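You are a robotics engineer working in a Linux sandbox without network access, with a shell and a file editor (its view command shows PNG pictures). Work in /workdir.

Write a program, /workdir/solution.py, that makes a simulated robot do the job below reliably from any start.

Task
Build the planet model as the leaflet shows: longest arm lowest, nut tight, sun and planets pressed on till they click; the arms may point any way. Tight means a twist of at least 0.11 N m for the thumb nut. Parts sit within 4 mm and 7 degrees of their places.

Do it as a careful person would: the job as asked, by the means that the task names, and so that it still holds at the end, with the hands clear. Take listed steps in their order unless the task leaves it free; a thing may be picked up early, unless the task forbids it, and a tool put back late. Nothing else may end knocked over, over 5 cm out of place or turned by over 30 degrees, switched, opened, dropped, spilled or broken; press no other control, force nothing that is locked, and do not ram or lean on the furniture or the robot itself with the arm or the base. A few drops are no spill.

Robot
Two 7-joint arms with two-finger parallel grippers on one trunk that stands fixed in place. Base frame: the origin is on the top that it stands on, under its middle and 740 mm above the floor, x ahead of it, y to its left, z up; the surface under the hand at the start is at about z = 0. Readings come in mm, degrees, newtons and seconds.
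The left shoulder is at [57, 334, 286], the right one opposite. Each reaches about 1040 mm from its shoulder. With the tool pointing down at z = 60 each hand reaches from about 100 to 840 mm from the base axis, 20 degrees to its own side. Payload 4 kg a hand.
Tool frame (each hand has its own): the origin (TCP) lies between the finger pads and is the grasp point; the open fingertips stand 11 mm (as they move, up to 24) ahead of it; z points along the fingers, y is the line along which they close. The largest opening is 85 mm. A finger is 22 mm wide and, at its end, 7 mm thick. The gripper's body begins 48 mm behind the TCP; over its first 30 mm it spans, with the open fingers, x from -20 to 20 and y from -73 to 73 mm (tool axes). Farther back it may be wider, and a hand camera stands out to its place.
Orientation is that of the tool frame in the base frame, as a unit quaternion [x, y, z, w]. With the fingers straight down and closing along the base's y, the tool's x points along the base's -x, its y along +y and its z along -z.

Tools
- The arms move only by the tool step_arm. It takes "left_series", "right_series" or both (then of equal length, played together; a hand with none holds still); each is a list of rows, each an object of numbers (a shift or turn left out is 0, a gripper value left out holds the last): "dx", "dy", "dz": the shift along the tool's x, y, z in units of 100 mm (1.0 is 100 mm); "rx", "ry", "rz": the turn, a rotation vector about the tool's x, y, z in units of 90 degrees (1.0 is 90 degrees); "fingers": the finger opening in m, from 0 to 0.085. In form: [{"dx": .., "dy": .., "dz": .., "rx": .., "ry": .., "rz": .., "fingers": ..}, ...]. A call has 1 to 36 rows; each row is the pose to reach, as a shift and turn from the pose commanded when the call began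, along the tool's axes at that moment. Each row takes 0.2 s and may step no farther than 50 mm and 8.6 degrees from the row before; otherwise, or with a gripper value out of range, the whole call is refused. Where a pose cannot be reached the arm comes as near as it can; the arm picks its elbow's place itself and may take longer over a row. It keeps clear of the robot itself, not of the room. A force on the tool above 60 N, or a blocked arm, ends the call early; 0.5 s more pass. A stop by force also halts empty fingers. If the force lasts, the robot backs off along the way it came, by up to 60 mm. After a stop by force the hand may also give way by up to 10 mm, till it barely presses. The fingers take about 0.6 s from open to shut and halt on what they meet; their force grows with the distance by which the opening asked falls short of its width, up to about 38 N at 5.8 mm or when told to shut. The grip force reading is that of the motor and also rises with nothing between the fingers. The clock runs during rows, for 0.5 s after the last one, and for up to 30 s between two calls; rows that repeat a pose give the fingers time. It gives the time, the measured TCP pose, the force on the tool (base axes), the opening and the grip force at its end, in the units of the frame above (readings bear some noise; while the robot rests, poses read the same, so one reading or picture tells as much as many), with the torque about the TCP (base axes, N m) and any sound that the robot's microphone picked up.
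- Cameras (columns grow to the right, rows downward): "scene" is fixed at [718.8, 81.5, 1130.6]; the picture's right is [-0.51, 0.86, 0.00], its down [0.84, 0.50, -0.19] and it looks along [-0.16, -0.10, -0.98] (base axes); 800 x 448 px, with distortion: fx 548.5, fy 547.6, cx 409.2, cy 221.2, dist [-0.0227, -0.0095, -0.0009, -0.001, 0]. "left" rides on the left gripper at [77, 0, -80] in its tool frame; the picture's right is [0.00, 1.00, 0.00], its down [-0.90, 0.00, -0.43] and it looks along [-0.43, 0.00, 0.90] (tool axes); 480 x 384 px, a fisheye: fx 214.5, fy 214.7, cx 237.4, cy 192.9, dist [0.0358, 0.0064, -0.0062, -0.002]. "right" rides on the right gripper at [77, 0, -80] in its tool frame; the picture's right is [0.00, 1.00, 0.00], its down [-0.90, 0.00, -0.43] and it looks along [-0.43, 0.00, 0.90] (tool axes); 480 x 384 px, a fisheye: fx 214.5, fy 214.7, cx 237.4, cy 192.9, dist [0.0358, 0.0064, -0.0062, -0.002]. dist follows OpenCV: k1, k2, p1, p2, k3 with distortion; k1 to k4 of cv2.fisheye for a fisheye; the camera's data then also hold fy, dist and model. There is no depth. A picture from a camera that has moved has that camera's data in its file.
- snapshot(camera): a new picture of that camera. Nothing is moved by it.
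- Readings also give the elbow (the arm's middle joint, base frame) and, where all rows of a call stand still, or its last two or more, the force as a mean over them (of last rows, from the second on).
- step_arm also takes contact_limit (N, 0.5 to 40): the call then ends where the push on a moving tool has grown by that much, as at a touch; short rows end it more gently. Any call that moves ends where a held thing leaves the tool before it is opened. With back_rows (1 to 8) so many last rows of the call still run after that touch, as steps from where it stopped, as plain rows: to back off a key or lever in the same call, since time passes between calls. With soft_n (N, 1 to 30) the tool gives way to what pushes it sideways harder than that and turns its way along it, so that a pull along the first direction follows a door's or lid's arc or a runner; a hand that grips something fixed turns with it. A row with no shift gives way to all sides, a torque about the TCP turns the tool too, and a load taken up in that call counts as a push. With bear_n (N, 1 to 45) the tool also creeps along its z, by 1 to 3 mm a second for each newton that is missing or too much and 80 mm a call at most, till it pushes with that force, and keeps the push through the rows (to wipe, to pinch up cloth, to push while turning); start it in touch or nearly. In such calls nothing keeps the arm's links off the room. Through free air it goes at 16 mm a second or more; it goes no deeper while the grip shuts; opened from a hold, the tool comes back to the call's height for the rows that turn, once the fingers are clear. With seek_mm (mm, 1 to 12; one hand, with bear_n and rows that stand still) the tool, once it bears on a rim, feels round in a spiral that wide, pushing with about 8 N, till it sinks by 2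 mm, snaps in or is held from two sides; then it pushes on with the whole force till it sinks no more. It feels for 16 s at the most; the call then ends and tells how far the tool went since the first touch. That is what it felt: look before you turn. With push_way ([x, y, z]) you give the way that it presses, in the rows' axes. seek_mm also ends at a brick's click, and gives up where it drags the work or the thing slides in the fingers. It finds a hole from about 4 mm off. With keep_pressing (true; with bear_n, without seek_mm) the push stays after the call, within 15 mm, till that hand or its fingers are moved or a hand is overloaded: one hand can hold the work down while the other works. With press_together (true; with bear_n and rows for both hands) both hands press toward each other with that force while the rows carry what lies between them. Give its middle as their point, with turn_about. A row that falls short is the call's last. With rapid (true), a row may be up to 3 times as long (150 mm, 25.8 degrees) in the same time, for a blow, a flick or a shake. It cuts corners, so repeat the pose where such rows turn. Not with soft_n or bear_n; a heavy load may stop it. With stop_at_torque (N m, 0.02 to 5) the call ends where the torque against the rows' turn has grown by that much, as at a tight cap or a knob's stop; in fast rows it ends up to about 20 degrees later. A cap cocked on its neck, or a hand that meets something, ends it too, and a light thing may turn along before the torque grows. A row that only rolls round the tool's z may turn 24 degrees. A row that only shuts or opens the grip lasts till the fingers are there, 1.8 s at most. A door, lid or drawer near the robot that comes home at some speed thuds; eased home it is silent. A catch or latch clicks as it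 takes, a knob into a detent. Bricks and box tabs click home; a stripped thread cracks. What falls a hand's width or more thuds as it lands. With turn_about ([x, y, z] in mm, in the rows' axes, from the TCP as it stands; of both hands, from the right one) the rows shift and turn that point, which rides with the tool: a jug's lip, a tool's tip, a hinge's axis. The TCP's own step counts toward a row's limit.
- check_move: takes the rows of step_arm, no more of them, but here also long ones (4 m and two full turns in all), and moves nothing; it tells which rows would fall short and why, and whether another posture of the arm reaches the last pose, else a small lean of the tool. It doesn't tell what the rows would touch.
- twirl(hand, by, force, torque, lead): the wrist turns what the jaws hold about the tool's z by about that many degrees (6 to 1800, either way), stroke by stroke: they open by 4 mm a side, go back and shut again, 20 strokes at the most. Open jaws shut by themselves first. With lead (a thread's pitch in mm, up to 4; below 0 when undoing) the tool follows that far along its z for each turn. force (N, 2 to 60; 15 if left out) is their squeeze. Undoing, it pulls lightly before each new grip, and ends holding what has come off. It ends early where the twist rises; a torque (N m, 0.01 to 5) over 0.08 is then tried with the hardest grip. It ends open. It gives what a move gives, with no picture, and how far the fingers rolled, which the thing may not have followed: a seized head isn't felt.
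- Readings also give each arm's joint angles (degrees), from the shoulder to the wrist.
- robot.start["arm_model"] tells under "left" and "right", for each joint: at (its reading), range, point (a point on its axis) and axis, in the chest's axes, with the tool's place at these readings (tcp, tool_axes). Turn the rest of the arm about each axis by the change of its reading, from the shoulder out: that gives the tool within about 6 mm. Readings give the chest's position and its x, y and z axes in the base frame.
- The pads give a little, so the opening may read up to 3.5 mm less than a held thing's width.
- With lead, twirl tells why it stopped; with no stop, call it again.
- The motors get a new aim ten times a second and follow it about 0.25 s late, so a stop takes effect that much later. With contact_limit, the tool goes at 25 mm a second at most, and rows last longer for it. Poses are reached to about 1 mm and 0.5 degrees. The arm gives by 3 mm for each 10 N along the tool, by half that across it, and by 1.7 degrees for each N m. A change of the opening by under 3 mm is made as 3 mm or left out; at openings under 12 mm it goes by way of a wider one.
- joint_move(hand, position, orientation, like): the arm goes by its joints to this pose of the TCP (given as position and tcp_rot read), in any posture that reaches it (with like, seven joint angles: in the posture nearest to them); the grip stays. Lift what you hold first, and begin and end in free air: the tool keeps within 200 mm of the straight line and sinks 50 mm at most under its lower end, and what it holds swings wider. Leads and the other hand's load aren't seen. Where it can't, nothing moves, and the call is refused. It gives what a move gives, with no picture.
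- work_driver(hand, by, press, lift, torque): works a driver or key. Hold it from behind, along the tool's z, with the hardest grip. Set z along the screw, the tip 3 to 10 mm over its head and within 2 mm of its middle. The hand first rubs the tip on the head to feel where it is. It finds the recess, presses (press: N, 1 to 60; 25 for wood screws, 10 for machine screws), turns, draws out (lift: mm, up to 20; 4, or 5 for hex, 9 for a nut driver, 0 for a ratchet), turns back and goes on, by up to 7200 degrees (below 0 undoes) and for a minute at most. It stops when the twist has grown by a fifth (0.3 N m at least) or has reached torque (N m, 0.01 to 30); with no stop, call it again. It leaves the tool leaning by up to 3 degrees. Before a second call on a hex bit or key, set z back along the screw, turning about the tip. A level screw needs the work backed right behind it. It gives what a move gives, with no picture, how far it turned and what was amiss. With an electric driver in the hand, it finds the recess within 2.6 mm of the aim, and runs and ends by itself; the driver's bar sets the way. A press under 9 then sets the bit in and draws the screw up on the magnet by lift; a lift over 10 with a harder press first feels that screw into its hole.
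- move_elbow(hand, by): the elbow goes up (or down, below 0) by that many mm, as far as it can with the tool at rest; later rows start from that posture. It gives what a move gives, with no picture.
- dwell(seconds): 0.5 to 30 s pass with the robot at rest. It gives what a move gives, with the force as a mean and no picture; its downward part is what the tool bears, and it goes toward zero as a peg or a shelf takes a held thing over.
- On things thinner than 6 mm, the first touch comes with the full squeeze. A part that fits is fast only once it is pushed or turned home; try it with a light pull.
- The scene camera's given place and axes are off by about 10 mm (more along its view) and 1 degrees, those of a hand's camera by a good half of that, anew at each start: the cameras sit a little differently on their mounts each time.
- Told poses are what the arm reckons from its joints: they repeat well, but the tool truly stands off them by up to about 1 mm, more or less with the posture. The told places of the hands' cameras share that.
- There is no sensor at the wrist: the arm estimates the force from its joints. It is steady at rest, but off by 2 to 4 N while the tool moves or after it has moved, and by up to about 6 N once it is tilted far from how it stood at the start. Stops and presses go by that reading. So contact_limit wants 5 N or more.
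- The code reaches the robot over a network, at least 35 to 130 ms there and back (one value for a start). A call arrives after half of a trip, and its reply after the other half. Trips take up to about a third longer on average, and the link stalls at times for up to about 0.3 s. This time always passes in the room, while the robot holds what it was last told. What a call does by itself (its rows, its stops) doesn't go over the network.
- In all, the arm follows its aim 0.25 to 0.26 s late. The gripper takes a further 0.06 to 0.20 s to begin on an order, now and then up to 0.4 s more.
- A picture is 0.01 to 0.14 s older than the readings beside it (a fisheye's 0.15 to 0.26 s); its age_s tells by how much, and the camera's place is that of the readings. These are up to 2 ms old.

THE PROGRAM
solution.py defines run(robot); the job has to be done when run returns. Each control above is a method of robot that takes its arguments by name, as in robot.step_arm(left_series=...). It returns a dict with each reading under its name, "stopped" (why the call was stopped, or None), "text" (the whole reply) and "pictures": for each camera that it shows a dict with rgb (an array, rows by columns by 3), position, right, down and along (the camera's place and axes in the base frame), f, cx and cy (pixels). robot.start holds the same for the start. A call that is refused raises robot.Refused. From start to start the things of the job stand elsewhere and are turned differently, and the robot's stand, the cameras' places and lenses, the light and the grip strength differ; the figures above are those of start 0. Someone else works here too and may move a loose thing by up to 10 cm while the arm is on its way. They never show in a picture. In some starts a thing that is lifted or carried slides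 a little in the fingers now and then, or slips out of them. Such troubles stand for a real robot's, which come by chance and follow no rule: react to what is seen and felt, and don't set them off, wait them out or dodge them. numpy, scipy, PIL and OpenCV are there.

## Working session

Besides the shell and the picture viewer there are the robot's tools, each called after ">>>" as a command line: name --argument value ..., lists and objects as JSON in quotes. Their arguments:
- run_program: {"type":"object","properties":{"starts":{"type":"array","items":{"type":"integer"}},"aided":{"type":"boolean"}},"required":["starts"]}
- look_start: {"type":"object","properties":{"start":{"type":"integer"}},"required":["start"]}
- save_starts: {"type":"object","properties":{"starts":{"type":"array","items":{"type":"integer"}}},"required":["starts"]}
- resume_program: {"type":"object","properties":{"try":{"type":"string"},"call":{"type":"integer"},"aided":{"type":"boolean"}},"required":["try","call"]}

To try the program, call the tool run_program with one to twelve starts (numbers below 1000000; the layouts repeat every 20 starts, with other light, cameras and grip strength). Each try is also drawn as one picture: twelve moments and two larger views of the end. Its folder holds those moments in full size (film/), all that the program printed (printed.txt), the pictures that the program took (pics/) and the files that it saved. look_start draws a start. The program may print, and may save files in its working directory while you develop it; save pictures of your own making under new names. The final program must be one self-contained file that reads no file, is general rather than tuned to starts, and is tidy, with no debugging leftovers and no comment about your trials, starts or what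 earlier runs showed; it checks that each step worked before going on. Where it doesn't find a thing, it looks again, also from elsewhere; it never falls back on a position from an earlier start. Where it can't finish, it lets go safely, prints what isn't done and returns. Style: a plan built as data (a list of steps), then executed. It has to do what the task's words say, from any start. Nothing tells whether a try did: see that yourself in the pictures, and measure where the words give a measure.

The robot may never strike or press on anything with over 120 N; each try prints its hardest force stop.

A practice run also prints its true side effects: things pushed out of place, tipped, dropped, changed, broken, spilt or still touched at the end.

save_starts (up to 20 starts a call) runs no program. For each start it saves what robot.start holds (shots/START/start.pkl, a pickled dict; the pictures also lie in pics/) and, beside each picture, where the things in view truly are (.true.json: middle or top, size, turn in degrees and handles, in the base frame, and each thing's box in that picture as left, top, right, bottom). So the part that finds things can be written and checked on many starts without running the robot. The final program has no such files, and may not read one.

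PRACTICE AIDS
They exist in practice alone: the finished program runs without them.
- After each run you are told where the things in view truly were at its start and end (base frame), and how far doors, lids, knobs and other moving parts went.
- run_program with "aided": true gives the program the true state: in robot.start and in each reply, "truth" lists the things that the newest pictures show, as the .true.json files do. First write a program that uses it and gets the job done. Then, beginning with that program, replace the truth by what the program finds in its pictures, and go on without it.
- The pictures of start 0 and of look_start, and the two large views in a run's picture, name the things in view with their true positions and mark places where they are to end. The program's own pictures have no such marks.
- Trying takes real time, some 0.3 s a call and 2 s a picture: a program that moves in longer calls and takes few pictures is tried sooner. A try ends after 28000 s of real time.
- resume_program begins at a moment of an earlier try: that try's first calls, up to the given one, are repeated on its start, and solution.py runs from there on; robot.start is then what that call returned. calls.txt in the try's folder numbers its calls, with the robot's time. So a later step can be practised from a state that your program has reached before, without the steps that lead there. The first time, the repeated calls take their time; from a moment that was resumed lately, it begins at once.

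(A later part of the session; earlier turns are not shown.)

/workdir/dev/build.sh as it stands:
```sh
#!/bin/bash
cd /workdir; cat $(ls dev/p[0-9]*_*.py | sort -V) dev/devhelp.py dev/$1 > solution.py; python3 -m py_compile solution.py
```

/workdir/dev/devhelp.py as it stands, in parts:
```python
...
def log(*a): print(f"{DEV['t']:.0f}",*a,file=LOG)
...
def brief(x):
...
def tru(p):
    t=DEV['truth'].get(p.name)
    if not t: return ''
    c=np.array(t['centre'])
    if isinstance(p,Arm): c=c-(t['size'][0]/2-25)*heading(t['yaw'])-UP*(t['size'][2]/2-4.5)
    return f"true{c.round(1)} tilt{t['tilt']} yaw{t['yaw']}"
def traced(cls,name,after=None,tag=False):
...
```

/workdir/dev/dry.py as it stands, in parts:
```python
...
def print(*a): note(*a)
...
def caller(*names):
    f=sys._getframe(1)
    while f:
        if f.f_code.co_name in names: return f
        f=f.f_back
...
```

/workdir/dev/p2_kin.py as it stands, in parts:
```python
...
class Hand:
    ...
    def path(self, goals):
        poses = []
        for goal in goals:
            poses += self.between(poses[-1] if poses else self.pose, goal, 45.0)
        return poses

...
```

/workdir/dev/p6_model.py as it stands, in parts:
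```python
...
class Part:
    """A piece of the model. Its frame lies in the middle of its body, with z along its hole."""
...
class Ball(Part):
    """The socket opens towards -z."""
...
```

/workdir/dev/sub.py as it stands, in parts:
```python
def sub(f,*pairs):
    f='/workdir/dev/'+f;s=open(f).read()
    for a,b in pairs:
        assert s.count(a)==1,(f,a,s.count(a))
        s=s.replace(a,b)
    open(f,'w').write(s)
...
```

```bash
cd /workdir/dev; cat p9_build.py
```

```text
# ---------------------------------------------------------------- building the model

NUT_TORQUE = 0.3
PRESSES = (9, 13, 17, 21, 25, 29, 34, 39, 45)
PIN_SAG = 0.033  # mm that a pin gives way under the lightest press, for each mm from the post
TIPPING_MOMENT = 1400.0  # N mm about the dial's rim that the base bears unheld


class Builder(Handling):
    def mounted_arms(self):
        return [part for part in self.parts.values() if isinstance(part, Arm) and part.mounted]

    def measure_post(self, views):
        """Take the post's place from the dial's rings; if the base has been moved, find it anew."""
        if not views:
            raise Trouble("there is no room to look at the base")
        views = [view.without(np.concatenate([self.obstacles()] + [part.filling(view.tool @ part.grip) for part in self.held_by(view.hand)]))
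                 for view in views]
        middle, quality = fit_dial(views, self.post)
        if quality < 0.4:
            rough = find_dial(views)
            middle, quality = fit_dial(views, self.post if rough is None else rough)
        if quality < 0.4:
            raise Trouble("the dial's rings are not to be seen")
        shift, self.post = at_height(middle - self.post, 0), at_height(middle, 0)
        for part in self.parts.values():
            if part.mounted:
                part.pose = part.pose.shifted(shift)
        return norm(shift)

    def measure_arms(self):
        """Find which way each mounted arm points now."""
        views = [view for aside in (-60, 60) for view in self.look_at(self.post + UP * PIN_TOP, 220, aside=aside)]
        self.measure_post(views)
        for arm in self.mounted_arms():
            hub = at_height(self.post, arm.seat)
            bar = sum(arm.bar_scores(view.tones, hub + UP * 2.5) for view in views)
            angle = np.argmax(bar * (1.5 - np.abs(wrap(np.arange(360) - bearing(arm.pose.R[:, 0]))) / 180))
            self.point_arm(arm, angle)

    def riders(self, arm):
        """An arm, and its planet if that is on."""
        return [part for part in (arm, self.parts[arm.name.split()[0]]) if part.mounted]

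    def place_of(self, part, angle=0.0):
        """Where a part belongs on the model; an arm points at this angle."""
        if isinstance(part, Ball):
            return Pose(self.pin_of(part) + UP * part.rise)
        return Pose(at_height(self.post, part.seat), turn(UP * angle))

    def point_arm(self, arm, angle):
        for part in self.riders(arm):
            part.pose = self.place_of(part, angle)

    def swings(self, arm, grasp):
        """For each way round, the least turn (if any) that takes an arm out of a grasp's way, as the pushing finger's poses."""
        riders, now = self.riders(arm), bearing(arm.pose.R[:, 0])
        others, balls = self.obstacles(without=riders), np.concatenate([part.filling() for part in riders])
        balls = np.column_stack([arm.pose.to_local(balls[:, :3]), balls[:, 3]])[np.linalg.norm(balls[:, :2] - self.post[:2], axis=1) > 30]
        loose = np.concatenate([part.filling() for part in self.loose_parts() if part.pose])
        girth, height = (riders[-1].radius, riders[-1].pose.p[2] - 3) if len(riders) > 1 else (3.0, PIN_TOP - 11)

        def filling(angle):
            return np.column_stack([self.place_of(arm, angle).to_world(balls[:, :3]), balls[:, 3]])

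        def finger(angle, sense, away, yaw):
            frame = self.place_of(arm, angle)
            return Pose(at_height(frame.to_world([arm.reach, -sense * (girth + 7 + away), 0]), height + tip_reach(0)), tool_axes(angle + yaw))

        least = min(self.load_room(filling(now), loose) - 0.5, 1)
        for sense in (1, -1):
            angles = [now]
            while len(angles) < 40 and self.load_room(filling(angles[-1]), loose) > least:
                if len(angles) > 3 and self.leaves_room(filling(angles[-3]), grasp):
                    for hand, yaw in itertools.product(self.nearer_hands(arm.pose.to_world(arm.pin)), (0, 180)):
                        poses = [finger(now, sense, 9, yaw)] + [finger(angle, sense, 0, yaw) for angle in angles]
                        if (all(self.gripper_room(pose, 0, others) > 0 and self.arm_room(hand, pose) > 4 for pose in poses)
                                and self.can_stay(hand, poses[0].shifted(UP * 45), 0, 2)):
                            yield hand, poses, angles[-1]
                    break
                angles.append(angles[-1] + sense * 4)

    def leaves_room(self, balls, grasp):
        return min(self.gripper_room(backed(grasp.pose, by), grasp.width + OPENING, balls) for by in (8, 25, 45, 90)) > 2.5

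    def make_room(self, part):
        """Push aside the mounted arms that keep the gripper from a part, the nearest ones first."""
        arms = sorted(self.mounted_arms(), key=lambda arm: np.linalg.norm(arm.filling()[32:, :2] - part.pose.p[:2], axis=1).min())
        grasps = (self.choose_grasp(part, ignoring=sum(map(self.riders, arms[:count]), [])) for count in range(1, len(arms) + 1))
        grasp = next((grasp for grasp in grasps if grasp), None)
        if grasp:
            self.measure_arms()
        for arm in arms * bool(grasp):
            balls = np.concatenate([rider.filling() for rider in self.riders(arm)])[32:]
            swings = [] if self.leaves_room(balls, grasp) else sorted(self.swings(arm, grasp), key=lambda swing: len(swing[1]))
            for hand, poses, angle in swings[:1]:
                self.travel(hand, poses[0].shifted(UP * 45), 0)
                if not hand.feel(poses[0], 7)["stopped"]:
                    hand.play(poses[1:37], contact_limit=15)
                    self.point_arm(arm, angle)
                    hand.move(hand.pose.shifted(3 * unit(poses[-2].p - poses[-1].p)))
                hand.move(hand.pose.shifted(UP * 45))
                self.measure_arms()

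    def take_for(self, part, choose_goal):
        """Take a part so that it can go to its place, turning it over on the mat if need be; returns its pose there."""
        for _ in range(6):
            try:
                if not part.holder:
                    self.pick(part)
            except NoRoom:
                self.make_room(part)
                self.pick(part)
            if isinstance(part, Ball):
                self.inspect_socket(part)
            else:
                part.fit_in_hand(part.holder.look())
            goal = choose_goal(part)
            if goal:
                return goal
            self.set_down(part)
        raise Trouble(f"{part.name} could not be turned the right way up")

    def best_goal(self, part, goals, above):
        """Of (merit, pose) for a held part, the best pose at which the hand has room too; or None."""
        hand, obstacles, best, chosen = part.holder, self.obstacles(), -np.inf, None
        obstacles = obstacles[(obstacles[:, 2] < POST_TOP - 12) | (not isinstance(part, Arm))]
        for merit, goal in sorted(goals, key=lambda entry: -entry[0]):
            pose = goal @ part.grip.inverse()
            if merit > best and angle_between(pose.R[:, 2], -UP) < MOST_LEAN:
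                poses = [pose.shifted(UP * height) for height in np.linspace(0, above, 4)]
                room = min(self.gripper_room(each, part.width + 10, obstacles) for each in poses)
                slack = min(self.arm_room(hand, each) for each in poses[::3]) if room > 0 else 0
                merit -= 3 * max(0, 6 - room) + max(0, 25 - slack) / 2
                if slack > 4 and merit > best:
                    best, chosen = merit, goal
        return chosen

    def upright_goals(self, part, middle, camera_to=None):
        """A round part at this place, turned every way; the camera may be wanted on one side."""
        flip = POINTING_DOWN if isinstance(part, Ring) and part.grip.R[2, 2] > 0 else np.eye(3)
        goals = [Pose(middle, turn(UP * yaw) @ flip) for yaw in range(0, 360, 10)]
        wanted = self.outward(part.holder, middle) if camera_to is None else camera_to
        return [(-abs(wrap(yaw_of(goal.R @ part.grip.R.T) - wanted)) / 12, goal) for goal in goals]

    def arm_goal(self, arm):
        """The arm on the post, pointing where it is least in the way of what is still to be done."""
        loose = np.concatenate([part.filling() for part in self.loose_parts() if part.pose] + [[[0, 0, 0, 0]]])
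        pins = np.array([other.pose.to_world(other.pin) for other in self.mounted_arms()] + [np.zeros(3)])
        obstacles, goals = self.obstacles(), []
        for angle in range(0, 360, 4):
            goal = self.place_of(arm, angle)
            balls, pin = arm.filling(goal), goal.to_world(arm.pin)
            bar = balls[np.linalg.norm(balls[:, :2] - self.post[:2], axis=1) > HUB_RADIUS + 12]
            clear = [(np.linalg.norm(bar[:, None, :2] - loose[:, :2], axis=-1) - loose[:, 3]).min(),
                     self.room.wall_distance(bar[:, :3]).min() - 15, np.linalg.norm(pins - pin, axis=1).min() - 10]
            if self.load_room(bar, obstacles) > 1 and min(clear) > 5:
                worse, better = sorted(self.reach_over(hand, pin) for hand in self.hands)
                goals.append((min(*clear, 65) + sum(np.minimum(clear, 90)) / 10 + 4 * min(better, 15) + 8 * (worse > 8), goal))
        return self.best_goal(arm, goals, POST_TOP + 10 - arm.seat)

    def ring_goal(self, ring):
        return self.best_goal(ring, self.upright_goals(ring, at_height(self.post, NUT_SEAT + THREAD_LENGTH)), 25)

    def thread_on(self, part, goal):
        """Lower a held part over the post to this pose."""
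        hand = part.holder

        def at(height):
            return Pose(at_height(self.post, height), goal.R) @ part.grip.inverse()

        over = POST_TOP + part.half_height
        self.travel(hand, at(over + 10))
        for _ in range(3):
            view, before = hand.look(), hand.pose @ part.grip
            self.check_hold(hand)
            part.fit_in_hand(view)
            if self.measure_post([view]) < 4 and norm((hand.pose @ part.grip).p - before.p) < 4:
                break
            self.travel(hand, at(over + 10))
        hand.settle(at(over + 2))
        hand.feel(at(goal.p[2] - 2.5), 7)
        if (hand.pose @ part.grip).p[2] > over - 3:
            hand.bear_down(6, seek_mm=4)
        for _ in range(3):
            height = (hand.pose @ part.grip).p[2]
            if goal.p[2] + 4 < height < over - 2:
                hand.feel(hand.pose.shifted(UP * (goal.p[2] - 2.5 - height)), 9)
        self.check_hold(hand)
        height = (hand.pose @ part.grip).p[2]
        hand.ease_off()
        if height > (goal.p[2] + 6 if isinstance(part, Arm) else over - 6):
            hand.move(hand.pose.shifted(UP * (over + 10 - height)))
            self.set_down(part)
            raise Trouble(f"{part.name} caught on the post, {height - goal.p[2]:.0f} mm above its place")

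    def confirm(self, part, hand=None):
        """See that a part is at its place on the model, first from where this hand stands."""
        for attempt in range(0 if hand else 1, 4):
            if attempt == 2:
                self.measure_arms()
            views = self.look_at(part.pose.p, 190, aside=(60, -40, -110)[attempt - 1]) if attempt else [hand.look()]
            above = [other.filling() for other in self.parts.values() if other.mounted and other.pose.p[2] > part.pose.p[2] + 5]
            if views and part.shows_at([view.without(np.concatenate(above + [np.zeros((1, 4))])) for view in views], part.pose):
                return
        part.last_seen, part.pose, part.mounted, part.clicked = part.pose.p, None, False, False
        raise Trouble(f"{part.name} is not to be seen at its place")

    def is_on(self, part):
        """Whether a part is on the model already; one that was lost right over its place may have dropped there."""
        if not part.pose and not part.holder and part.last_seen is not None and norm((part.last_seen - self.pin_of(part))[:2]) < 80:
            part.pose, part.mounted = self.place_of(part), True
        if part.mounted:
            with reported():
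                self.measure_arms()
                self.confirm(part)
        return part.mounted

    def stack(self, part):
        """Put an arm or a ring on the post. The collar slides down the last of the way; the nut rests on the thread."""
        if not self.is_on(part):
            goal = self.take_for(part, self.arm_goal if isinstance(part, Arm) else self.ring_goal)
            hand = part.holder
            self.thread_on(part, goal)
            part.mounted = True
            self.let_go(part, self.place_of(part, bearing(goal.R[:, 0])), 10)
            self.confirm(part, hand)

    def tighten(self, nut):
        hand = self.nearer_hands(self.post)[0]
        gap = 2 * nut.radius + OPENING
        pose = Pose(nut.pose.p + UP * (tip_reach(2 * nut.radius) - 2), tool_axes(self.outward(hand, self.post)))
        self.travel(hand, backed(pose, 40), gap)
        self.measure_post([hand.look()])
        pose = Pose(at_height(self.post, pose.p[2]), pose.R)
        hand.move(backed(pose, 20))
        hand.feel(pose, 7)
        hand.settle(pose)
        for _ in range(12):
            reply = hand.call("twirl", hand=hand.side, by=720, force=20, torque=NUT_TORQUE, lead=THREAD_PITCH)
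            tight = "rose to the torque" in (reply["stopped"] or "")
            if tight and reply["fingers rolled"] < 45 or reply["stopped"] and not tight:
                break
        self.lift(hand)
        if not tight:
            raise Trouble(f"the nut did not come tight: {reply['stopped']}")
        nut.pose = Pose(at_height(self.post, NUT_SEAT))
        self.measure_arms()

    def ball_goal(self, ball):
        """A ball goes on only if it was taken standing on its socket; so that socket's direction is known exactly."""
        top = self.pin_of(ball)
        inward = bearing(self.post - top) if ball.name != "sun" else None
        return ball.stood_upright and self.best_goal(ball, self.upright_goals(ball, top + UP * ball.rise, inward), 25)

    def measure_pin(self, ball, views):
        """The top of the pin under a held ball, or None where it is not seen near its last place."""
        arm, play = self.parts.get(f"{ball.name} arm"), 2.0
        if not arm:
            self.measure_post(views)
            return self.pin_of(ball)
        with contextlib.suppress(Trouble):
            self.measure_post(views)
            play = 0.15 + 0.008 * arm.pin[2]
        top, others = self.pin_of(ball), self.obstacles(without=[arm])
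        others = others[others[:, 2] > arm.seat + 12]
        views = [view.without(np.concatenate([others, ball.filling(view.tool @ ball.grip)])) for view in views]
        seen, quality = fit_pose(views, arm.pin_outline, Pose(top, arm.pose.R), (play, 3, 0.3, 0.5, 0.5, 1), (8, 5, 3, 1.5), arm.pose.R)
        return seen.p if quality > 0.4 and norm(seen.p - top) < 7 else None

    def aim_ball(self, ball, goal):
        """Hold a ball over its pin and measure both; returns the pin's top."""
        hand = ball.holder
        over = (goal @ ball.grip.inverse()).shifted(UP * (ball.pin_depth + 16))
        beside = [over.shifted(at_height(over.R @ [-40, side * 55, 0], height)) for height in (0, 20, 40) for side in (1, -1)]
        views = []
        for pose in [pose for pose in beside if self.can_stay(hand, pose)]:
            if len(views) < 2 and self.way_to(hand, pose):
                self.travel(hand, pose)
                views.append(hand.look())
        self.travel(hand, over)
        views.append(hand.look())
        self.check_hold(hand)
        ball.fit_in_hand(views[-1])
        top = self.measure_pin(ball, views)
        if top is None:
            self.measure_arms()
            raise Trouble(f"the pin for {ball.name} is not where it was")
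        return top

    def press_till_click(self, ball, hand, least, most):
        """Press harder and harder, as long as the hand sinks no more than the bending of the model explains."""
        start = hand.pose.p[2]
        for force in sorted(set(np.clip(PRESSES, least, most).tolist())):
            if "snap" not in hand.sounds and hand.pose.p[2] > start - 4 - 0.5 * force:
                hand.bear_down(force, soft_n=3)
        hand.ease_off()
        ball.clicked = "snap" in hand.sounds

    def bearable(self, ball):
        """The push on a ball's pin that does not yet tip the base."""
        return TIPPING_MOMENT / max(norm((self.pin_of(ball) - self.post)[:2]) - DIAL_RADIUS, 1.0)

    def seat(self, ball):
        """Set a ball's socket on its pin, feeling for it if need be, and press as hard as the grip and the base allow."""
        goal = self.take_for(ball, self.ball_goal)
        hand, sag = ball.holder, PIN_SAG * norm((goal.p - self.post)[:2])
        seated = Pose(self.aim_ball(ball, goal) + UP * ball.rise, goal.R)
        home = seated @ ball.grip.inverse()

        def entered(deepest):
            shift = hand.pose.p - home.p
            return -deepest < shift[2] + sag < ball.pin_depth / 2 and norm(shift[:2]) < 5

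        hand.settle(home.shifted(UP * (ball.pin_depth + 2)), 0.35)
        hand.sounds, ball.stood_upright = "", False
        if hand.feel(home.shifted(-UP * (7 + sag)), 6, 1.5)["stopped"]:
            for way in ({"soft_n": 3}, {"seek_mm": 3}):
                if "snap" not in hand.sounds and not (entered(99) and "seek_mm" in way):
                    hand.bear_down(PRESSES[0], **way)
        if entered(6):
            self.press_till_click(ball, hand, PRESSES[1], min(self.bearable(ball), 39 if ball.name == "sun" else 25))
        hand.ease_off()
        self.check_hold(hand)
        if "snap" not in hand.sounds:
            on_pin = entered(6)
            hand.feel(Pose(at_height(hand.pose.p, home.p[2] + 1), home.R), 20, 1.5)
            if not on_pin:
                hand.move(hand.pose.shifted(UP * (ball.pin_depth + 16)))
                self.set_down(ball)
                self.measure_arms()
                raise Trouble(f"{ball.name} did not find its pin")
        ball.mounted, ball.clicked = True, "snap" in hand.sounds
        self.let_go(ball, Pose(at_height((hand.pose @ ball.grip).p, seated.p[2])), 10)
        self.confirm(ball, hand)

    def pressing_pose(self, hand, ball):
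        """Where the shut fingers touch the top of a mounted ball, or None."""
        top, others = ball.pose.p + UP * (ball.body + tip_reach(0)), self.obstacles(without=[ball])
        poses = (Pose(top, tool_axes(self.outward(hand, top) + yaw)) for yaw in (0, 45, -45, 90, -90, 135, -135))
        return next((pose for pose in poses if self.gripper_room(pose.shifted(-UP * 6), 0, others) > 0
                     and min(self.arm_room(hand, pose.shifted(UP * by)) for by in (-8, 45)) > 4), None)

    def choose_hold(self, ball):
        """A hand and a pose that hold the post while the other hand has room to press a ball."""
        obstacles, away = self.obstacles(), bearing(self.post - ball.pose.p)
        beside = obstacles[np.linalg.norm(obstacles[:, :2] - self.post[:2], axis=1) > 1]
        for swing, lean, hand in itertools.product((0, 30, -30, 60, -60, 90, -90), (-20, 20, -30, 30), self.nearer_hands(self.post - ball.pose.p)):
            axes = tool_axes(away + swing + 180 * (lean > 0), lean)
            pose = backed(Pose(at_height(self.post, NUT_SEAT + 8.5 + 11 * abs(axes[2, 0])), axes), tip_reach(8))
            if self.gripper_room(pose, 8, beside) > 0 and all(self.can_stay(hand, backed(pose, by), 8 + OPENING, 0) for by in (0, 20, 45)):
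                with self.parked_at(hand, pose):
                    if self.pressing_pose(self.other(hand), ball):
                        return hand, pose
        raise Trouble("there is no room to hold the base")

    @contextlib.contextmanager
    def holding_post(self, hand, pose):
        planned = self.post
        self.measure_post(self.look_at(self.post + UP * PIN_TOP, 200, [hand], yaw_of(pose.R)))
        pose = pose.shifted(self.post - planned)
        self.travel(hand, backed(pose, 20), 8 + OPENING)
        hand.feel(pose, 7)
        hand.settle(pose)
        try:
            hand.fingers(0)
            with self.parked_at(hand, hand.pose):
                yield
        finally:
            hand.fingers(8 + OPENING)
            hand.move(backed(pose, 45))

    def push(self, ball, hand):
        touching = self.pressing_pose(hand, ball)
        if not touching:
            raise Trouble(f"there is no room to press {ball.name}")
        self.travel(hand, touching.shifted(UP * 20), 0)
        hand.settle(touching.shifted(UP * 4))
        hand.sounds = ""
        if hand.feel(touching.shifted(-UP * 12), 6, 1.5)["stopped"]:
            self.press_till_click(ball, hand, 13, 45)
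        self.lift(hand)

    def press_home(self, ball):
        """Push a ball that sits loosely on its pin with the shut fingers; far out, the other hand holds the model."""
        if self.bearable(ball) > max(PRESSES):
            self.push(ball, min(self.hands, key=lambda hand: (not self.pressing_pose(hand, ball), norm(hand.pose.p - ball.pose.p))))
        else:
            holder, pose = self.choose_hold(ball)
            with self.holding_post(holder, pose):
                self.push(ball, self.other(holder))
                self.park(self.other(holder))

    def press_on(self, ball):
        if not self.is_on(ball):
            self.seat(ball)
        if not ball.clicked:
            self.press_home(ball)
            self.confirm(ball)
        if not ball.clicked:
            raise Trouble(f"{ball.name} did not click")

    def recover(self):
        """After trouble: notice what has been lost, and take the hands up out of the way."""
        for hand in self.hands:
            with reported():
                hand.call("dwell", seconds=1.0)
                hand.ease_off()
                self.check_hold(hand)
            with reported():
                if self.room and hand.pose.p[2] < CARRY_HEIGHT - 20:
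                    self.lift(hand, min(CARRY_HEIGHT - hand.pose.p[2], 110))
                hand.straighten()

    def clear_hands(self):
        """Put down whatever is still held, and take both hands away from the model."""
        for hand in self.parked:
            with reported():
                for part in self.held_by(hand):
                    self.set_down(part)
        for hand in self.parked:
            with reported():
                self.park(hand)


@contextlib.contextmanager
def reported():
    try:
        yield
    except Trouble as trouble:
        print(f"  {trouble}")


# ---------------------------------------------------------------- the plan

PLANETS = ("Mercury", "Venus", "Earth", "Mars", "Jupiter", "Saturn", "Uranus", "Neptune")
PLAN = ([("find the base and the parts", Builder.take_stock, ())]
        + [(f"put the {name} arm on the post", Builder.stack, (f"{name} arm",)) for name in reversed(PLANETS)]
        + [("put the collar on the post", Builder.stack, ("collar",)),
           ("put the nut on the post", Builder.stack, ("nut",)),
           ("tighten the nut", Builder.tighten, ("nut",))]
        + [(f"press {name} on", Builder.press_on, (name,)) for name in PLANETS]
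        + [("press the sun on", Builder.press_on, ("sun",))])
TRIES = 8


def carry_out(builder, action, names):
    for attempt in range(TRIES):
        with reported():
            action(builder, *(builder.parts[name] for name in names))
            return True
        builder.recover()
        if attempt % 2:
            builder.clear_hands()
    return False


def run(robot):
    builder, steps = Builder(robot), list(PLAN)
    while steps and carry_out(builder, *steps[0][1:]):
        print("done:", steps.pop(0)[0])
    builder.clear_hands()
    for words, _, _ in steps:
        print("NOT done:", words)
```

```bash
cd /workdir/dev; cat devhelp.py; cat dry.py; cat dry.sh; cat off.py; cat sub.py
```

```text
import pickle, time, os, sys, traceback, json
np.set_printoptions(suppress=True,linewidth=250,precision=2)
def say(r):
    return [l[:100] for l in r['text'].split('\n') if not l.startswith(('left_','right_','chest','t:','truth')) and 'joints allow' not in l]
def st(H,r=None):
    return f"p={H.pose.p} F={H.read('ft_force')} gap={H.gap} {say(r) if r else ''}"
LOG=open('log.txt','w',buffering=1);DEV={'n':0,'t':0,'tag':'','calls':0,'keys':set(),'truth':{}}
def log(*a): print(f"{DEV['t']:.0f}",*a,file=LOG)
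_call=Hand.call
def call(self,control,**k):
    DEV['calls']+=1
    r=_call(self,control,**k);DEV['t']=r.get('t',DEV['t']);DEV['reply']=r
    if set(r)-DEV['keys']: log('    keys',{k:str(r[k])[:60] for k in set(r)-DEV['keys'] if DEV['calls']>1});DEV['keys']|=set(r)
    for t in r.get('truth') or []:
        n=t['name']
        if 'arm' in n: n={236:'Neptune',212:'Uranus',181:'Saturn',147:'Jupiter',123:'Mars',104:'Earth',85:'Venus',67:'Mercury'}.get(round(t['size'][0]),'?')+' arm'
        elif 'ball' in n: n=n.split()[1].capitalize()
        elif 'collar' in n: n='collar'
        DEV['truth'][n]=t
    if control not in('snapshot','dwell'):
        log('      #%d'%DEV['calls'],self.side[0],control[:5],{a[:7]:(len(b) if isinstance(b,list) else b) for a,b in k.items() if a!='hand'},st(self,r),self.read('joint angles').round().astype(int),'dr%.0f'%self.elbow_drift(),DEV.get('b') and DEV['b'].room and 'wall%.0f'%DEV['b'].room.wall_distance(self.read('elbow')))
    if ('bear_n' in k or k.get('contact_limit')==6) and r.get('truth') and DEV.get('part'):
        T=DEV['truth'];n=DEV['part']
        log('       truth',*[(m[-8:],T[m]['centre'],T[m]['tilt'],T[m]['yaw']) for m in ('planet model base',n,n+' arm') if m in T])
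    return r
Hand.call=call
_init=View.__init__
def init(self,hand,picture):
    _init(self,hand,picture);self.n=DEV['n'];DEV['n']+=1
    pic=dict(picture);pic.update(rgb=cv2.imencode('.png',np.asarray(picture['rgb']))[1],side=hand.side,tcp=hand.pose.p,quat=hand.read('tcp_rot'),gap=hand.gap,truth=DEV.get('reply',{}).get('truth'),mount=hand.mount_error,mat=hand.mat_tone,tag=DEV['tag'])
    b=DEV.get('b')
    if b: pic['parts']={n:(p.pose and (p.pose.p,p.pose.R),p.holder and p.holder.side,p.grip and (p.grip.p,p.grip.R),p.mounted) for n,p in b.parts.items()};pic['post']=b.post
    pickle.dump(pic,open(f'v{self.n:03d}.pkl','wb'));log('     view',self.n)
View.__init__=init
def brief(x):
    if isinstance(x,Pose): return f"<{x.p.round(1)} tilt{angle_between(x.R[:,2],UP):.0f}@{bearing(x.R[:,2]):.0f} x@{bearing(x.R[:,0]):.0f}>"
    if isinstance(x,Part): return x.name
    if isinstance(x,Hand): return x.side
    if isinstance(x,View): return 'v%d'%x.n
    if isinstance(x,(list,tuple)): return '['+' '.join(map(brief,x[:5]))+']'
    if isinstance(x,(float,np.floating)): return '%.2f'%x
    if callable(x): return ''
    return str(x)
def tru(p):
    t=DEV['truth'].get(p.name)
    if not t: return ''
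    c=np.array(t['centre'])
    if isinstance(p,Arm): c=c-(t['size'][0]/2-25)*heading(t['yaw'])-UP*(t['size'][2]/2-4.5)
    return f"true{c.round(1)} tilt{t['tilt']} yaw{t['yaw']}"
def traced(cls,name,after=None,tag=False):
    f=getattr(cls,name)
    def g(self,*a,**k):
        t0=time.process_time()
        if tag: DEV['tag']=name+' '+' '.join(brief(x) for x in a[:1]);log(' >',DEV['tag'])
        r=f(self,*a,**k)
        log('  =',name,brief(self) if isinstance(self,Part) else '',*[brief(x) for x in a[:2] if not isinstance(x,(Plan,np.ndarray))],'->',brief(r),after(self,*a) if after else '',f'({time.process_time()-t0:.1f}s)')
        return r
    setattr(cls,name,g)
traced(Handling,'locate',lambda s,p:brief(p.pose)+tru(p),True)
traced(Handling,'choose_grasp');traced(Handling,'search_for',None,True)
traced(Handling,'pick',lambda s,p:brief(p.grip)+str(p.width),True)
traced(Handling,'inspect_socket',lambda s,p:brief(p.grip),True);traced(Handling,'set_down',lambda s,p:brief(p.pose),True)
traced(Part,'fit_in_hand',lambda s,v:brief(s.grip));traced(Ball,'find_socket')
traced(Builder,'measure_post',lambda s,v:brief(s.post));traced(Builder,'measure_arms',lambda s:[round(bearing(a.pose.R[:,0])) for a in s.mounted_arms()],True)
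traced(Builder,'best_goal');traced(Builder,'thread_on',None,True);traced(Builder,'confirm',lambda s,p,*h:brief(s.note)+tru(p),True);traced(Builder,'press_home',None,True);traced(Builder,'choose_hold');traced(Builder,'measure_pin',lambda s,*a:brief(getattr(s,'note',0)))
traced(Builder,'aim_ball',None,True)
_search=Part.search
def search(self,plan):
    notes=[];f=self.fit
    def fit(v,p):
        r=f(v,p);notes.append('%.2f'%r[1]);return r
    c=self.candidates
    def cand(plan):
        r=c(plan);notes.append('scores '+' '.join('%.2f'%x[0] for x in r[:3])+' q');return r
    self.fit,self.candidates=fit,cand
    try: r=_search(self,plan)
    finally: del self.fit,self.candidates
    log('   search',self.name,*notes,brief(r));return r
Part.search=search
def save_state(b,name):
    robot=b.robot;b.robot=None
    for h in b.hands: h.robot=None
    class P(pickle.Pickler):
        def persistent_id(s,o): return o.__name__ if isinstance(o,type) and globals().get(o.__name__) is o and o.__module__==__name__ else None
    with open(name,'wb') as f: P(f).dump(b)
    b.robot=robot
    for h in b.hands: h.robot=robot
def load_state(robot,name):
    class U(pickle.Unpickler):
        def persistent_load(s,n): return globals()[n]
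    b=U(open(name,'rb')).load();b.robot=robot;fresh=model_parts()
    for h in b.hands: h.robot=robot;h.aim=getattr(h,'aim',h.pose);h.sounds=''
    for n,p in b.parts.items():
        p.clicked=getattr(p,'clicked',p.mounted)
        for k,v in vars(fresh[n]).items():
            if k not in('pose','last_seen','holder','grip','width','taken','stood_upright','mounted','clicked','not_at','poor_grips'): setattr(p,k,v)
    if not hasattr(b,'parked'):
        b.parked={}
        for h in b.hands: h.links.limits[4:6]=(-120,120),(6,117);h.links.hand_length=309.5
        b.choose_parking()
    return b
_carry=carry_out
def carry_out(b,action,names):
    DEV['b']=b;DEV['part']=names and names[0];k=[i for i,s in enumerate(PLAN) if s[1].__name__==action.__name__ and s[2]==names][0]-1
    save_state(b,f'state{k}.pkl');log('STEP',k,PLAN[k+1][0],'after call',DEV['calls']+DEV.get('c0',0))
    return _carry(b,action,names)
_print=print
def print(*a,**k):
    if 'file' not in k: log('PRINT',*a);a=(f"{DEV['t']:.0f}",)+a
    if 'file' in k or a[1]!='done:': _print(*a,**k)
_run=run
def run(robot):
    try:
        if robot.start.get('t',0)>5: resume(robot)
        else: _run(robot)
    except BaseException:
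        log(traceback.format_exc());raise
    print('end',DEV['calls'],'calls',DEV['n'],'views')
def resume(robot):
    d,k,last=json.load(open('/workdir/dev/resume.json'));b=load_state(robot,f'/workdir/runs/{d}/state{k}.pkl')
    for words,action,names in PLAN[k+1:last+2]:
        if not carry_out(b,action,names): print('not done',words);break
# dry run of the planner with a kinematic fake robot: python3 dry.py seeds... (seed%20 = layout; seed>=20 adds random moves and tilts)
exec(open('/workdir/dev/off.py').read())
import inspect,io
ST=pickle.load(open('/workdir/dev/states.pkl','rb'));VERB=os.environ.get('V')
W={}
def note(*a):
    W['notes'].append(f"[{W['step']}] "+' '.join(map(str,a)))
    if VERB: _p('%.0f'%W['r'].t,*a)
_p=print
def print(*a): note(*a)
def dbg(*a):
    if VERB: _p('%.0f'%W['r'].t,'   ',*a)
def caller(*names):
    f=sys._getframe(1)
    while f:
        if f.f_code.co_name in names: return f
        f=f.f_back
FAC=np.array([0,39,55,121,153])
def settle(part,pose,up=False):
    ax=pose.R[:,2];t=angle_between(ax,UP);fl=float(W['b'].room.floor_height(pose.p,4*up))
    if isinstance(part,Arm): return Pose(at_height(pose.p,fl+4.55),turn(UP*bearing(pose.R[:,0])))
    if isinstance(part,RingedBall): n=0 if t<25 else 35 if t<90 else 145
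    elif isinstance(part,Ball): n=FAC[np.abs(FAC-t).argmin()]
    else: n=0 if t<50 else 180 if t>130 else 90
    h=part.radius if isinstance(part,Ring) and n==90 else part.half_height
    return Pose(at_height(pose.p,fl+h),turn(unit(np.cross(UP,ax)+1e-9)*(n-t))@pose.R)
class Fake:
    class Refused(Exception): pass
    def __init__(s,n):
        s.start=pickle.load(open(f'/workdir/shots/{n}/start.pkl','rb'));s.t=0;s.q={};s.gap={};s.L={};s.held={};s.cmd={}
        for x in('left','right'): s.q[x]=np.array(s.start[x+'_joint angles'],float);s.gap[x]=85;s.L[x]=Linkage(s.start,x);s.cmd[x]=s.L[x].forward(s.q[x])[0]
    def reply(s,**k):
        r=dict(stopped=None,t=s.t)
        for x in s.q:
            P=s.cmd[x];r.update({x+'_position':P.p,x+'_tcp_rot':Rotation.from_matrix(P.R).as_quat(),x+'_finger_gap':s.gap[x],x+'_ft_force':np.zeros(3),x+'_joint angles':s.q[x],x+'_elbow':s.L[x].forward(s.q[x])[1][3]})
        r.update(k);return r
    def track(s,x,pose):
        q=s.q[x].copy();L=s.L[x]
        for _ in range(8):
            now,pts,ax=L.forward(q);miss=np.r_[pose.p-now.p,np.radians(rotvec_of(pose.R@now.R.T))*300]
            if norm(miss)<0.5: break
            J=np.hstack([np.cross(ax,now.p-pts),ax*300]).T
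            q=np.clip(q+np.degrees(J.T@np.linalg.solve(J@J.T+30*np.eye(6),miss)),[-175,-126,-175,2,-175,-117,-175],[175,126,175,145,175,117,175])
        s.q[x]=q;s.cmd[x]=pose;b=W['b'];M=W['min']
        def low(k,v):
            if v<M.get(k,(1e9,))[0]: M[k]=(round(v),W['step']+(str(pose.p.round())+str(q.round())+x[0] if k in os.environ.get('K','') else ''))
        low('j6',q[5]);low('miss',-norm(miss));low('wall',b.room.wall_distance(L.middle_line(q)[:-5]).min())
        if not caller('inspect_socket'): low('arms',np.linalg.norm(s.L['left'].middle_line(s.q['left'])[:,None]-s.L['right'].middle_line(s.q['right']),axis=-1).min())
    def step_arm(s,left_series=None,right_series=None,**o):
        x='left' if left_series else 'right';rows=left_series or right_series;P0=prev=s.cmd[x];s.t+=0.6+0.2*len(rows);out={}
        assert len(rows)<=36
        for r in rows:
            P=P0@Pose(np.array([r['dx'],r['dy'],r['dz']])*100,turn(np.array([r['rx'],r['ry'],r['rz']])*90))
            if norm(P.p-prev.p)>50 or turned(P.R,prev.R)>8.6: raise s.Refused('row too long')
            s.track(x,P);prev=P
        b=W['b'];T=W['T']
        if 'contact_limit' in o:
            f=caller('thread_on','seat','push','pick','set_down','holding_post');up={'thread_on':2.5,'seat':10,'push':12}.get(f and f.f_code.co_name)
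            if up: s.track(x,s.cmd[x].shifted(UP*up));out['stopped']='touch'
        if 'bear_n' in o:
            ball=caller('press_till_click').f_locals['ball']
            if o['bear_n']>=W['need'].setdefault(ball.name,W['rng'].uniform(10,26)): out['heard']='snap'
        if 'fingers' in rows[-1]:
            g=rows[-1]['fingers']*1000;s.gap[x]=g
            if g==0 and caller('pick'):
                v=caller('pick').f_locals;part=v['part'];s.gap[x]=v['width'];s.held[x]=part,s.cmd[x].inverse()@T[part.name];W['picks'][part.name]=W['picks'].get(part.name,0)+1
                dbg('pick',part.name,x,'cost %.0f'%v['grasp'].cost,'at',T[part.name].p.round(),'tilt %.0f lean %.0f w%.0f'%(angle_between(T[part.name].R[:,2],UP),angle_between(s.cmd[x].R[:,2],-UP),v['width']))
            elif x in s.held:
                part,grip=s.held.pop(x);P=s.cmd[x]@grip;T[part.name]=settle(part,P) if caller('set_down') else P
        return s.reply(**out)
    def dwell(s,seconds): s.t+=seconds;return s.reply()
    def move_elbow(s,hand,by):
        q=s.L[hand].solve(s.cmd[hand]);s.t+=1.5
        if q is not None: s.q[hand]=q
        return s.reply()
    def joint_move(s,hand,position,orientation,like): s.q[hand]=np.array(like);s.cmd[hand]=Pose(position,Rotation.from_quat(orientation).as_matrix());s.t+=4;return s.reply()
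    def twirl(s,hand,**k): s.t+=200;s.gap[hand]=36;return s.reply(**{'stopped':'rose to the torque','fingers rolled':10})
class FV:
    def __init__(s,h): s.hand=h;s.tool=h.pose;s.eye=s.tool.to_world([77,0,-80])
    def without(s,b): return s
def look(h): h.robot.t+=0.8;return FV(h)
Hand.look=look
def truth(part):
    for x,(p,g) in W['r'].held.items():
        if p is part: return W['r'].cmd[x]@g
    return W['T'][part.name]
def seen(part):
    P=W['T'][part.name];return Pose(P.p) if type(part) is Ball else P
def review(s,views,part,middle,reach=170):
    if not views: note('no views of',part.name)
    part.pose=seen(part) if views else None
Handling.review=review;Handling.is_gone=lambda *a:False
Part.fit_once=Ring.fit_once=lambda s,v,p,r:(p,1)
def fih(s,v):
    if isinstance(s,Arm):
        r=W['r'];x=s.holder.side;g=s.holder.pose.inverse()@truth(s);R=turn([0,W['rng'].uniform(-4,2),0]);c=np.array([0,0,20.]);s.grip=Pose(c+R@(g.p-c),R@g.R)
Part.fit_in_hand=fih
def fs(s,views,middle):
    P=truth(s);d=-P.R[:,2]
    return d if any(angle_between(d,v.eye-P.p)<68 for v in views) else None
Ball.find_socket=fs
def fit_pose(views,outline,pose,*a): return pose,1
Builder.measure_post=lambda s,v:0
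def ma(s):
    if not [v for a in(-60,60) for v in s.look_at(s.post+UP*PIN_TOP,220,aside=a)]: note('no view of arms')
Builder.measure_arms=ma;Builder.confirm=lambda *a:None
def one(seed):
    n=seed%20;S=ST[n];r=Fake(n);b=Builder(r);rng=np.random.default_rng(seed);room=Room.__new__(Room);vars(room).update(S['room'])
    room.bench,room.leaflet=Pose(*room.bench),Pose(*room.leaflet);b.room,b.post,b.pegs=room,S['post'],S['pegs']
    W.update(r=r,b=b,rng=rng,notes=[],min={},step='start',need={},picks={},T={});T=W['T'];t0=time.time()
    for k,p in b.parts.items(): p.pose=S['parts'][k] and Pose(*S['parts'][k])
    def move(p,far):
        for _ in range(300):
            base=p.pose or Pose(b.post+UP*15);c=settle(p,base.shifted(rng.uniform(0.3,1)*far*heading(rng.uniform(0,360))))
            B=p.filling(c);ob=b.obstacles(without=[p])
            if (np.abs(room.bench.to_local(B[:,:3])[:,:2])<room.board[:2]-5).all() and b.load_room(B+[0,0,15,0],ob+[0,0,15,0])>8 and (np.linalg.norm(B[:,:2]-b.post[:2],axis=1)-B[:,3]).min()>97: p.pose=c;return
    for k,p in b.parts.items():
        if p.pose and p.pose.p[0]<0: p.pose=None
        if not p.pose: move(p,300)
        if k in S['truth'] and S['truth'][k][2]<3 or angle_between(p.pose.R[:,2],UP)<5: p.pose=settle(p,p.pose,p.pose.p[2]-p.half_height>4)
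        b.ground(p)
        if seed>=20 and rng.random()<0.3: move(p,100)
    for k,p in b.parts.items():
        T[k]=p.pose
        if type(p) is Ball:
            t=S['truth'][k][2] if k in S['truth'] else 153 if n in{'Venus':(2,10,14,18),'Mercury':(1,3,9,14,18),'sun':(13,18,19)}.get(k,()) else 0
            if seed>=20 and rng.random()<0.15: t=rng.choice(FAC)
            T[k]=Pose(p.pose.p,turn(t*heading(rng.uniform(0,360))))
    for h in b.hands: h.swing_to(Pose(at_height(h.pose.p,350),tool_axes(b.outward(h,h.pose.p))))
    b.choose_parking()
    def stock(b):
        for h in b.hands:
            c=len(b.calibrate(h));v=len(b.survey(h))
            if c<6 or v<4: note(h.side,'cal',c,'survey',v)
    ok=True
    for words,action,names in [('stock',stock,())]+PLAN[1:]:
        W['step']=names[0] if names else 'stock';dbg(words)
        if not carry_out(b,action,names): ok=False;break
    W['step']='end';b.clear_hands()
    _p(seed,'OK' if ok else 'FAIL','t%.0f cpu%.0f'%(r.t,time.time()-t0),{k:v for k,v in W['picks'].items() if v>1},' '.join(f'{k}={v[0]}({v[1]})' for k,v in W['min'].items()),flush=True)
    for x in list(dict.fromkeys(W['notes']))[:5]: _p('      ',x)
fit_mount=lambda h,v:W['b'].post;balance_colours=lambda *a:None
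if __name__=='__main__':
    for a in sys.argv[1:]: one(int(a))
#!/bin/bash
# dry.sh from to
cd /workdir/dev; export OMP_NUM_THREADS=1
python3 dry.py $(seq $1 2 $2) > /tmp/d1.txt 2>&1 & python3 dry.py $(seq $(($1+1)) 2 $2) > /tmp/d2.txt 2>&1; wait; cat /tmp/d1.txt /tmp/d2.txt | cut -c1-230
# offline harness
import pickle,json,glob,sys,os,time
import numpy as np;sys.path.insert(0,"/workdir/dev")
for f in sorted(glob.glob('/workdir/dev/p[0-9]*_*.py')): exec(compile(open(f).read(),f,'exec'))
from mont import mont
MAT=np.array([4.55,-0.07,0.02])
class FH:
    def __init__(s,side): s.side=side;s.mount_error=np.zeros(6);s.mat_tone=MAT;s.tool_from_camera=None
def mkview(h,pic,p,q,gap):
    h.pose=Pose(p,Rotation.from_quat(q).as_matrix());h.gap=gap;return View(h,pic)
def startviews(s):
    S=pickle.load(open(f'/workdir/shots/{s}/start.pkl','rb'))
    return [mkview(FH(x),S['pictures'][x],S[x+'_position'],S[x+'_tcp_rot'],85) for x in('left','right')],json.load(open(f'/workdir/shots/{s}/pics/000_scene.true.json'))['things']
def untone(t):
    t=np.nan_to_num(t+MAT,nan=0);g=t[...,0]-(t[...,1]+t[...,2])/3
    return np.clip(np.exp(np.stack([g+t[...,2],g,g+t[...,1]],-1))-6,0,255).astype(np.uint8)
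def roompic(room,views,step=2.5):
    grid=plan_grid(room.bench,(-500,-750),(350,750),step,4);im=untone(plan_picture(views,grid)).copy()
    px=lambda P:tuple(((room.bench.to_local(P)[[1,0]]+[750,500])/step).round().astype(int).tolist())
    B=room.bench.to_world
    cv2.rectangle(im,px(B(-room.board)),px(B(room.board)),(0,255,0));cv2.rectangle(im,px(B([*room.table[0],0])),px(B([*room.table[1],0])),(255,0,0))
    cv2.line(im,px(room.leaflet.to_world([0,-215,0])),px(room.leaflet.to_world([0,215,0])),(0,0,255))
    return im,px
def load(f):
    p=pickle.load(open(f,'rb'))
    if isinstance(p,dict) and 'rgb' in p and np.ndim(p['rgb'])<3: p['rgb']=cv2.imdecode(p['rgb'],1)
    return p
def state(d,k):
    class U(pickle.Unpickler):
        def persistent_load(s,n): return globals()[n]
    return U(open(glob.glob(f'/workdir/runs/{d}/state{k}.pkl')[0],'rb')).load()
def V(d,n):
    f=glob.glob(f'/workdir/runs/{d}/v{n:03d}.pkl')[0];v=oneview(f);v.n=n;p=load(f);v.post=p.get('post');v.parts=model_parts()
    for k,(pose,holder,grip,mounted) in p.get('parts',{}).items():
        q=v.parts[k];q.pose=pose and Pose(*pose);q.holder=holder;q.grip=grip and Pose(*grip);q.mounted=mounted
    return v
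view=V
def runviews(d,tags=None,final=True):
    d=glob.glob(f'/workdir/runs/{d}')[0];H={x:FH(x) for x in('left','right')};V=[]
    for f in sorted(glob.glob(d+'/v*.pkl')):
        p=load(f);h=H[p['side']];h.mount_error=p['mount'];h.mat_tone=p['mat']
        if tags and not any(p['tag'].startswith(t) for t in tags): continue
        v=mkview(h,p,p['tcp'],p['quat'],p['gap']);v.tag=p['tag'];v.truth=p['truth'];v.n=int(f[-7:-4]);v.gap=p['gap'];V.append(v)
    return V,H
def oneview(f,mount=None,side='left'):
    p=load(f);h=FH(p.get('side',side));h.mount_error=np.array(p['mount'] if mount is None else mount);h.mat_tone=p.get('mat',MAT)
    v=mkview(h,p,p['tcp'],p['quat'],p['gap']);v.tag=p.get('tag');v.truth=p['truth'];v.gap=p['gap'];return v
def zoom(v,c,w,size=480,pts=(),gain=1.0):
    c=v.project(np.array(c,float)) if len(c)==3 else np.array(c,float);k=size/w
    M=np.array([[k,0,size/2-k*c[0]],[0,k,size/2-k*c[1]]]);im=cv2.warpAffine(np.clip(v.whole[...,::-1]*gain,0,255).astype(np.uint8),M,(size,size),flags=cv2.INTER_CUBIC)
    for j,P in enumerate(pts):
        for u in v.project(np.asarray(P,float).reshape(-1,3)): cv2.circle(im,tuple(((u-c)*k+size/2).round().astype(int).tolist()),1,[(0,255,0),(0,0,255),(255,0,255),(255,255,0)][j%4],-1)
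    return im
XR=np.array([2.54,-5.43,-13.13,0.25,0.28,-0.1]);XL=np.array([-1.46,4.22,9.54,0.73,-0.41,-0.86])
def rundir(s): return os.path.basename(sorted(glob.glob(f'/workdir/runs/02[012]_start{s}'))[0])
def truths(V):
    T={}
    for v in V:
        for t in v.truth or []:
            n=t['name']
            if 'arm' in n: n='arm%d'%round(t['size'][0]) if 'size' in t else n
            T[n]=t
    return T
np.set_printoptions(suppress=True,linewidth=200)
def layout(s):
    C=load('/workdir/dev/cals.pkl');V,H=runviews(rundir(s))
    for x in H: H[x].mount_error=C[s,x][0]
    post=(C[s,'left'][1]+C[s,'right'][1])/2;f=f'/tmp/room{s}.pkl'
    room=Room.__new__(Room);vars(room).update(load(f)[0])
    return V,room,post,truths(V)
ARMLEN={236:'Neptune',212:'Uranus',181:'Saturn',147:'Jupiter',123:'Mars',104:'Earth',85:'Venus',67:'Mercury'}
def truepos(T):
    out={}
    for k,t in T.items():
        c=np.array(t['centre'])
        if k.startswith('arm'):
            L=int(k[3:]);p=c-(L/2-25)*heading(t['yaw']);p[2]=c[2]-t['size'][2]/2;out[ARMLEN[L]+' arm']=(p,t['yaw'],t['tilt'])
        elif 'ball' in k: out[k.split()[1].capitalize()]=(c,t['yaw'],t['tilt'])
        elif 'collar' in k: out['collar']=(c,t['yaw'],t['tilt'])
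        else: out[k]=(c,t['yaw'],t['tilt'])
    return out

def dialballs(post):
    g=[(x,y,DIAL_TOP-6,8) for x in range(-80,81,8) for y in range(-80,81,8) if x*x+y*y<80**2]+[(0,0,z,5) for z in range(28,141,4)]
    return np.array(g,float)+[*post,0]

def at_view(d,k,n):
    """builder of step k with the part states of view n"""
    b=state(d,k);p=load(glob.glob(f'/workdir/runs/{d}/v{n:03d}.pkl')[0]);H={h.side:h for h in b.hands}
    for name,(pose,holder,grip,mounted) in p['parts'].items():
        q=b.parts[name];q.pose=pose and Pose(*pose);q.holder=H.get(holder);q.grip=grip and Pose(*grip);q.mounted=mounted
    h=H[p['side']];h.readings[h.side+'_position']=p['tcp'];h.readings[h.side+'_tcp_rot']=p['quat'];h.readings[h.side+'_finger_gap']=p['gap'];h.aim=h.pose;b.post=p['post']
    return b
def why(b,hand,pose):
    q=hand.links.solve(pose)
    if q is None: return 'noIK'
    L=hand.links.middle_line(q)
    return 'q%s slack%.0f wall%.0f low%.0f other%.0f'%(q.round(),hand.links.slack(q)-3,b.room.wall_distance(L[:-4]).min()-75,L[:-4,2].min()-90,np.linalg.norm(L[:,None]-b.resting[b.other(hand)][1],axis=-1).min()-180)
def sub(f,*pairs):
    f='/workdir/dev/'+f;s=open(f).read()
    for a,b in pairs:
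        assert s.count(a)==1,(f,a,s.count(a))
        s=s.replace(a,b)
    open(f,'w').write(s)
def between(f,a,b,new):
    f='/workdir/dev/'+f;s=open(f).read();assert s.count(a)==1,(f,a,s.count(a));i=s.index(a);j=s.index(b,i+1) if b else len(s)
    open(f,'w').write(s[:i]+new+s[j:])
```

```bash
cd /workdir/dev; cat > /tmp/e.py <<'E'
import sys;sys.path.insert(0,'/workdir/dev')
from sub import *
sub('devhelp.py',
("traced(Builder,'confirm',lambda s,p,*h:brief(s.note)+tru(p),True)","traced(Builder,'confirm',lambda s,p,*h:tru(p),True)"),
("traced(Builder,'measure_pin',lambda s,*a:brief(getattr(s,'note',0)))","traced(Builder,'measure_pin');traced(Builder,'make_room',None,True);traced(Builder,'is_on')"),
("_search=Part.search","""for cls in (Part,Ring,Arm): traced(cls,'shows_at')
_fit_pose=fit_pose
def fit_pose(*a,**k):
    r=_fit_pose(*a,**k)
    if sys._getframe(1).f_code.co_name in('shows_at','measure_pin'): log('      quality %.2f'%r[1],brief(r[0]))
    return r
_search=Part.search"""),
("    DEV['calls']+=1\n","    DEV['calls']+=1\n    if DEV['t']-DEV.get('t0',0)>CAP: raise TimeoutError('cap')\n"),
("LOG=open(","CAP=3300\nLOG=open("),
("    except BaseException:\n","    except TimeoutError: print('CAPPED')\n    except BaseException:\n"),
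("def resume(robot):\n","def resume(robot):\n    DEV['t0']=robot.start['t']\n"),
)
sub('dry.py',
("{'thread_on':2.5,'seat':10,'push':12}.get(f and f.f_code.co_name)\n","{'thread_on':2.5,'seat':f and 7+f.f_locals.get('sag',0)+1 if o['contact_limit']==6 else 0,'push':12}.get(f and f.f_code.co_name)\n"),
("ball=caller('press_till_click').f_locals['ball']","ball=caller('press_till_click','seat').f_locals['ball']"),
("Ball.find_socket=fs","Ball.find_socket=fs;Ball.middle_from_below=lambda s,v,g:g"),
)
E
python3 /tmp/e.py; ./build.sh e0.py; time ./dry.sh 0 19
```

```text
Still running in the background as job /tmp/bash_jobs.1000/205c6599550f (pid 8282).
```

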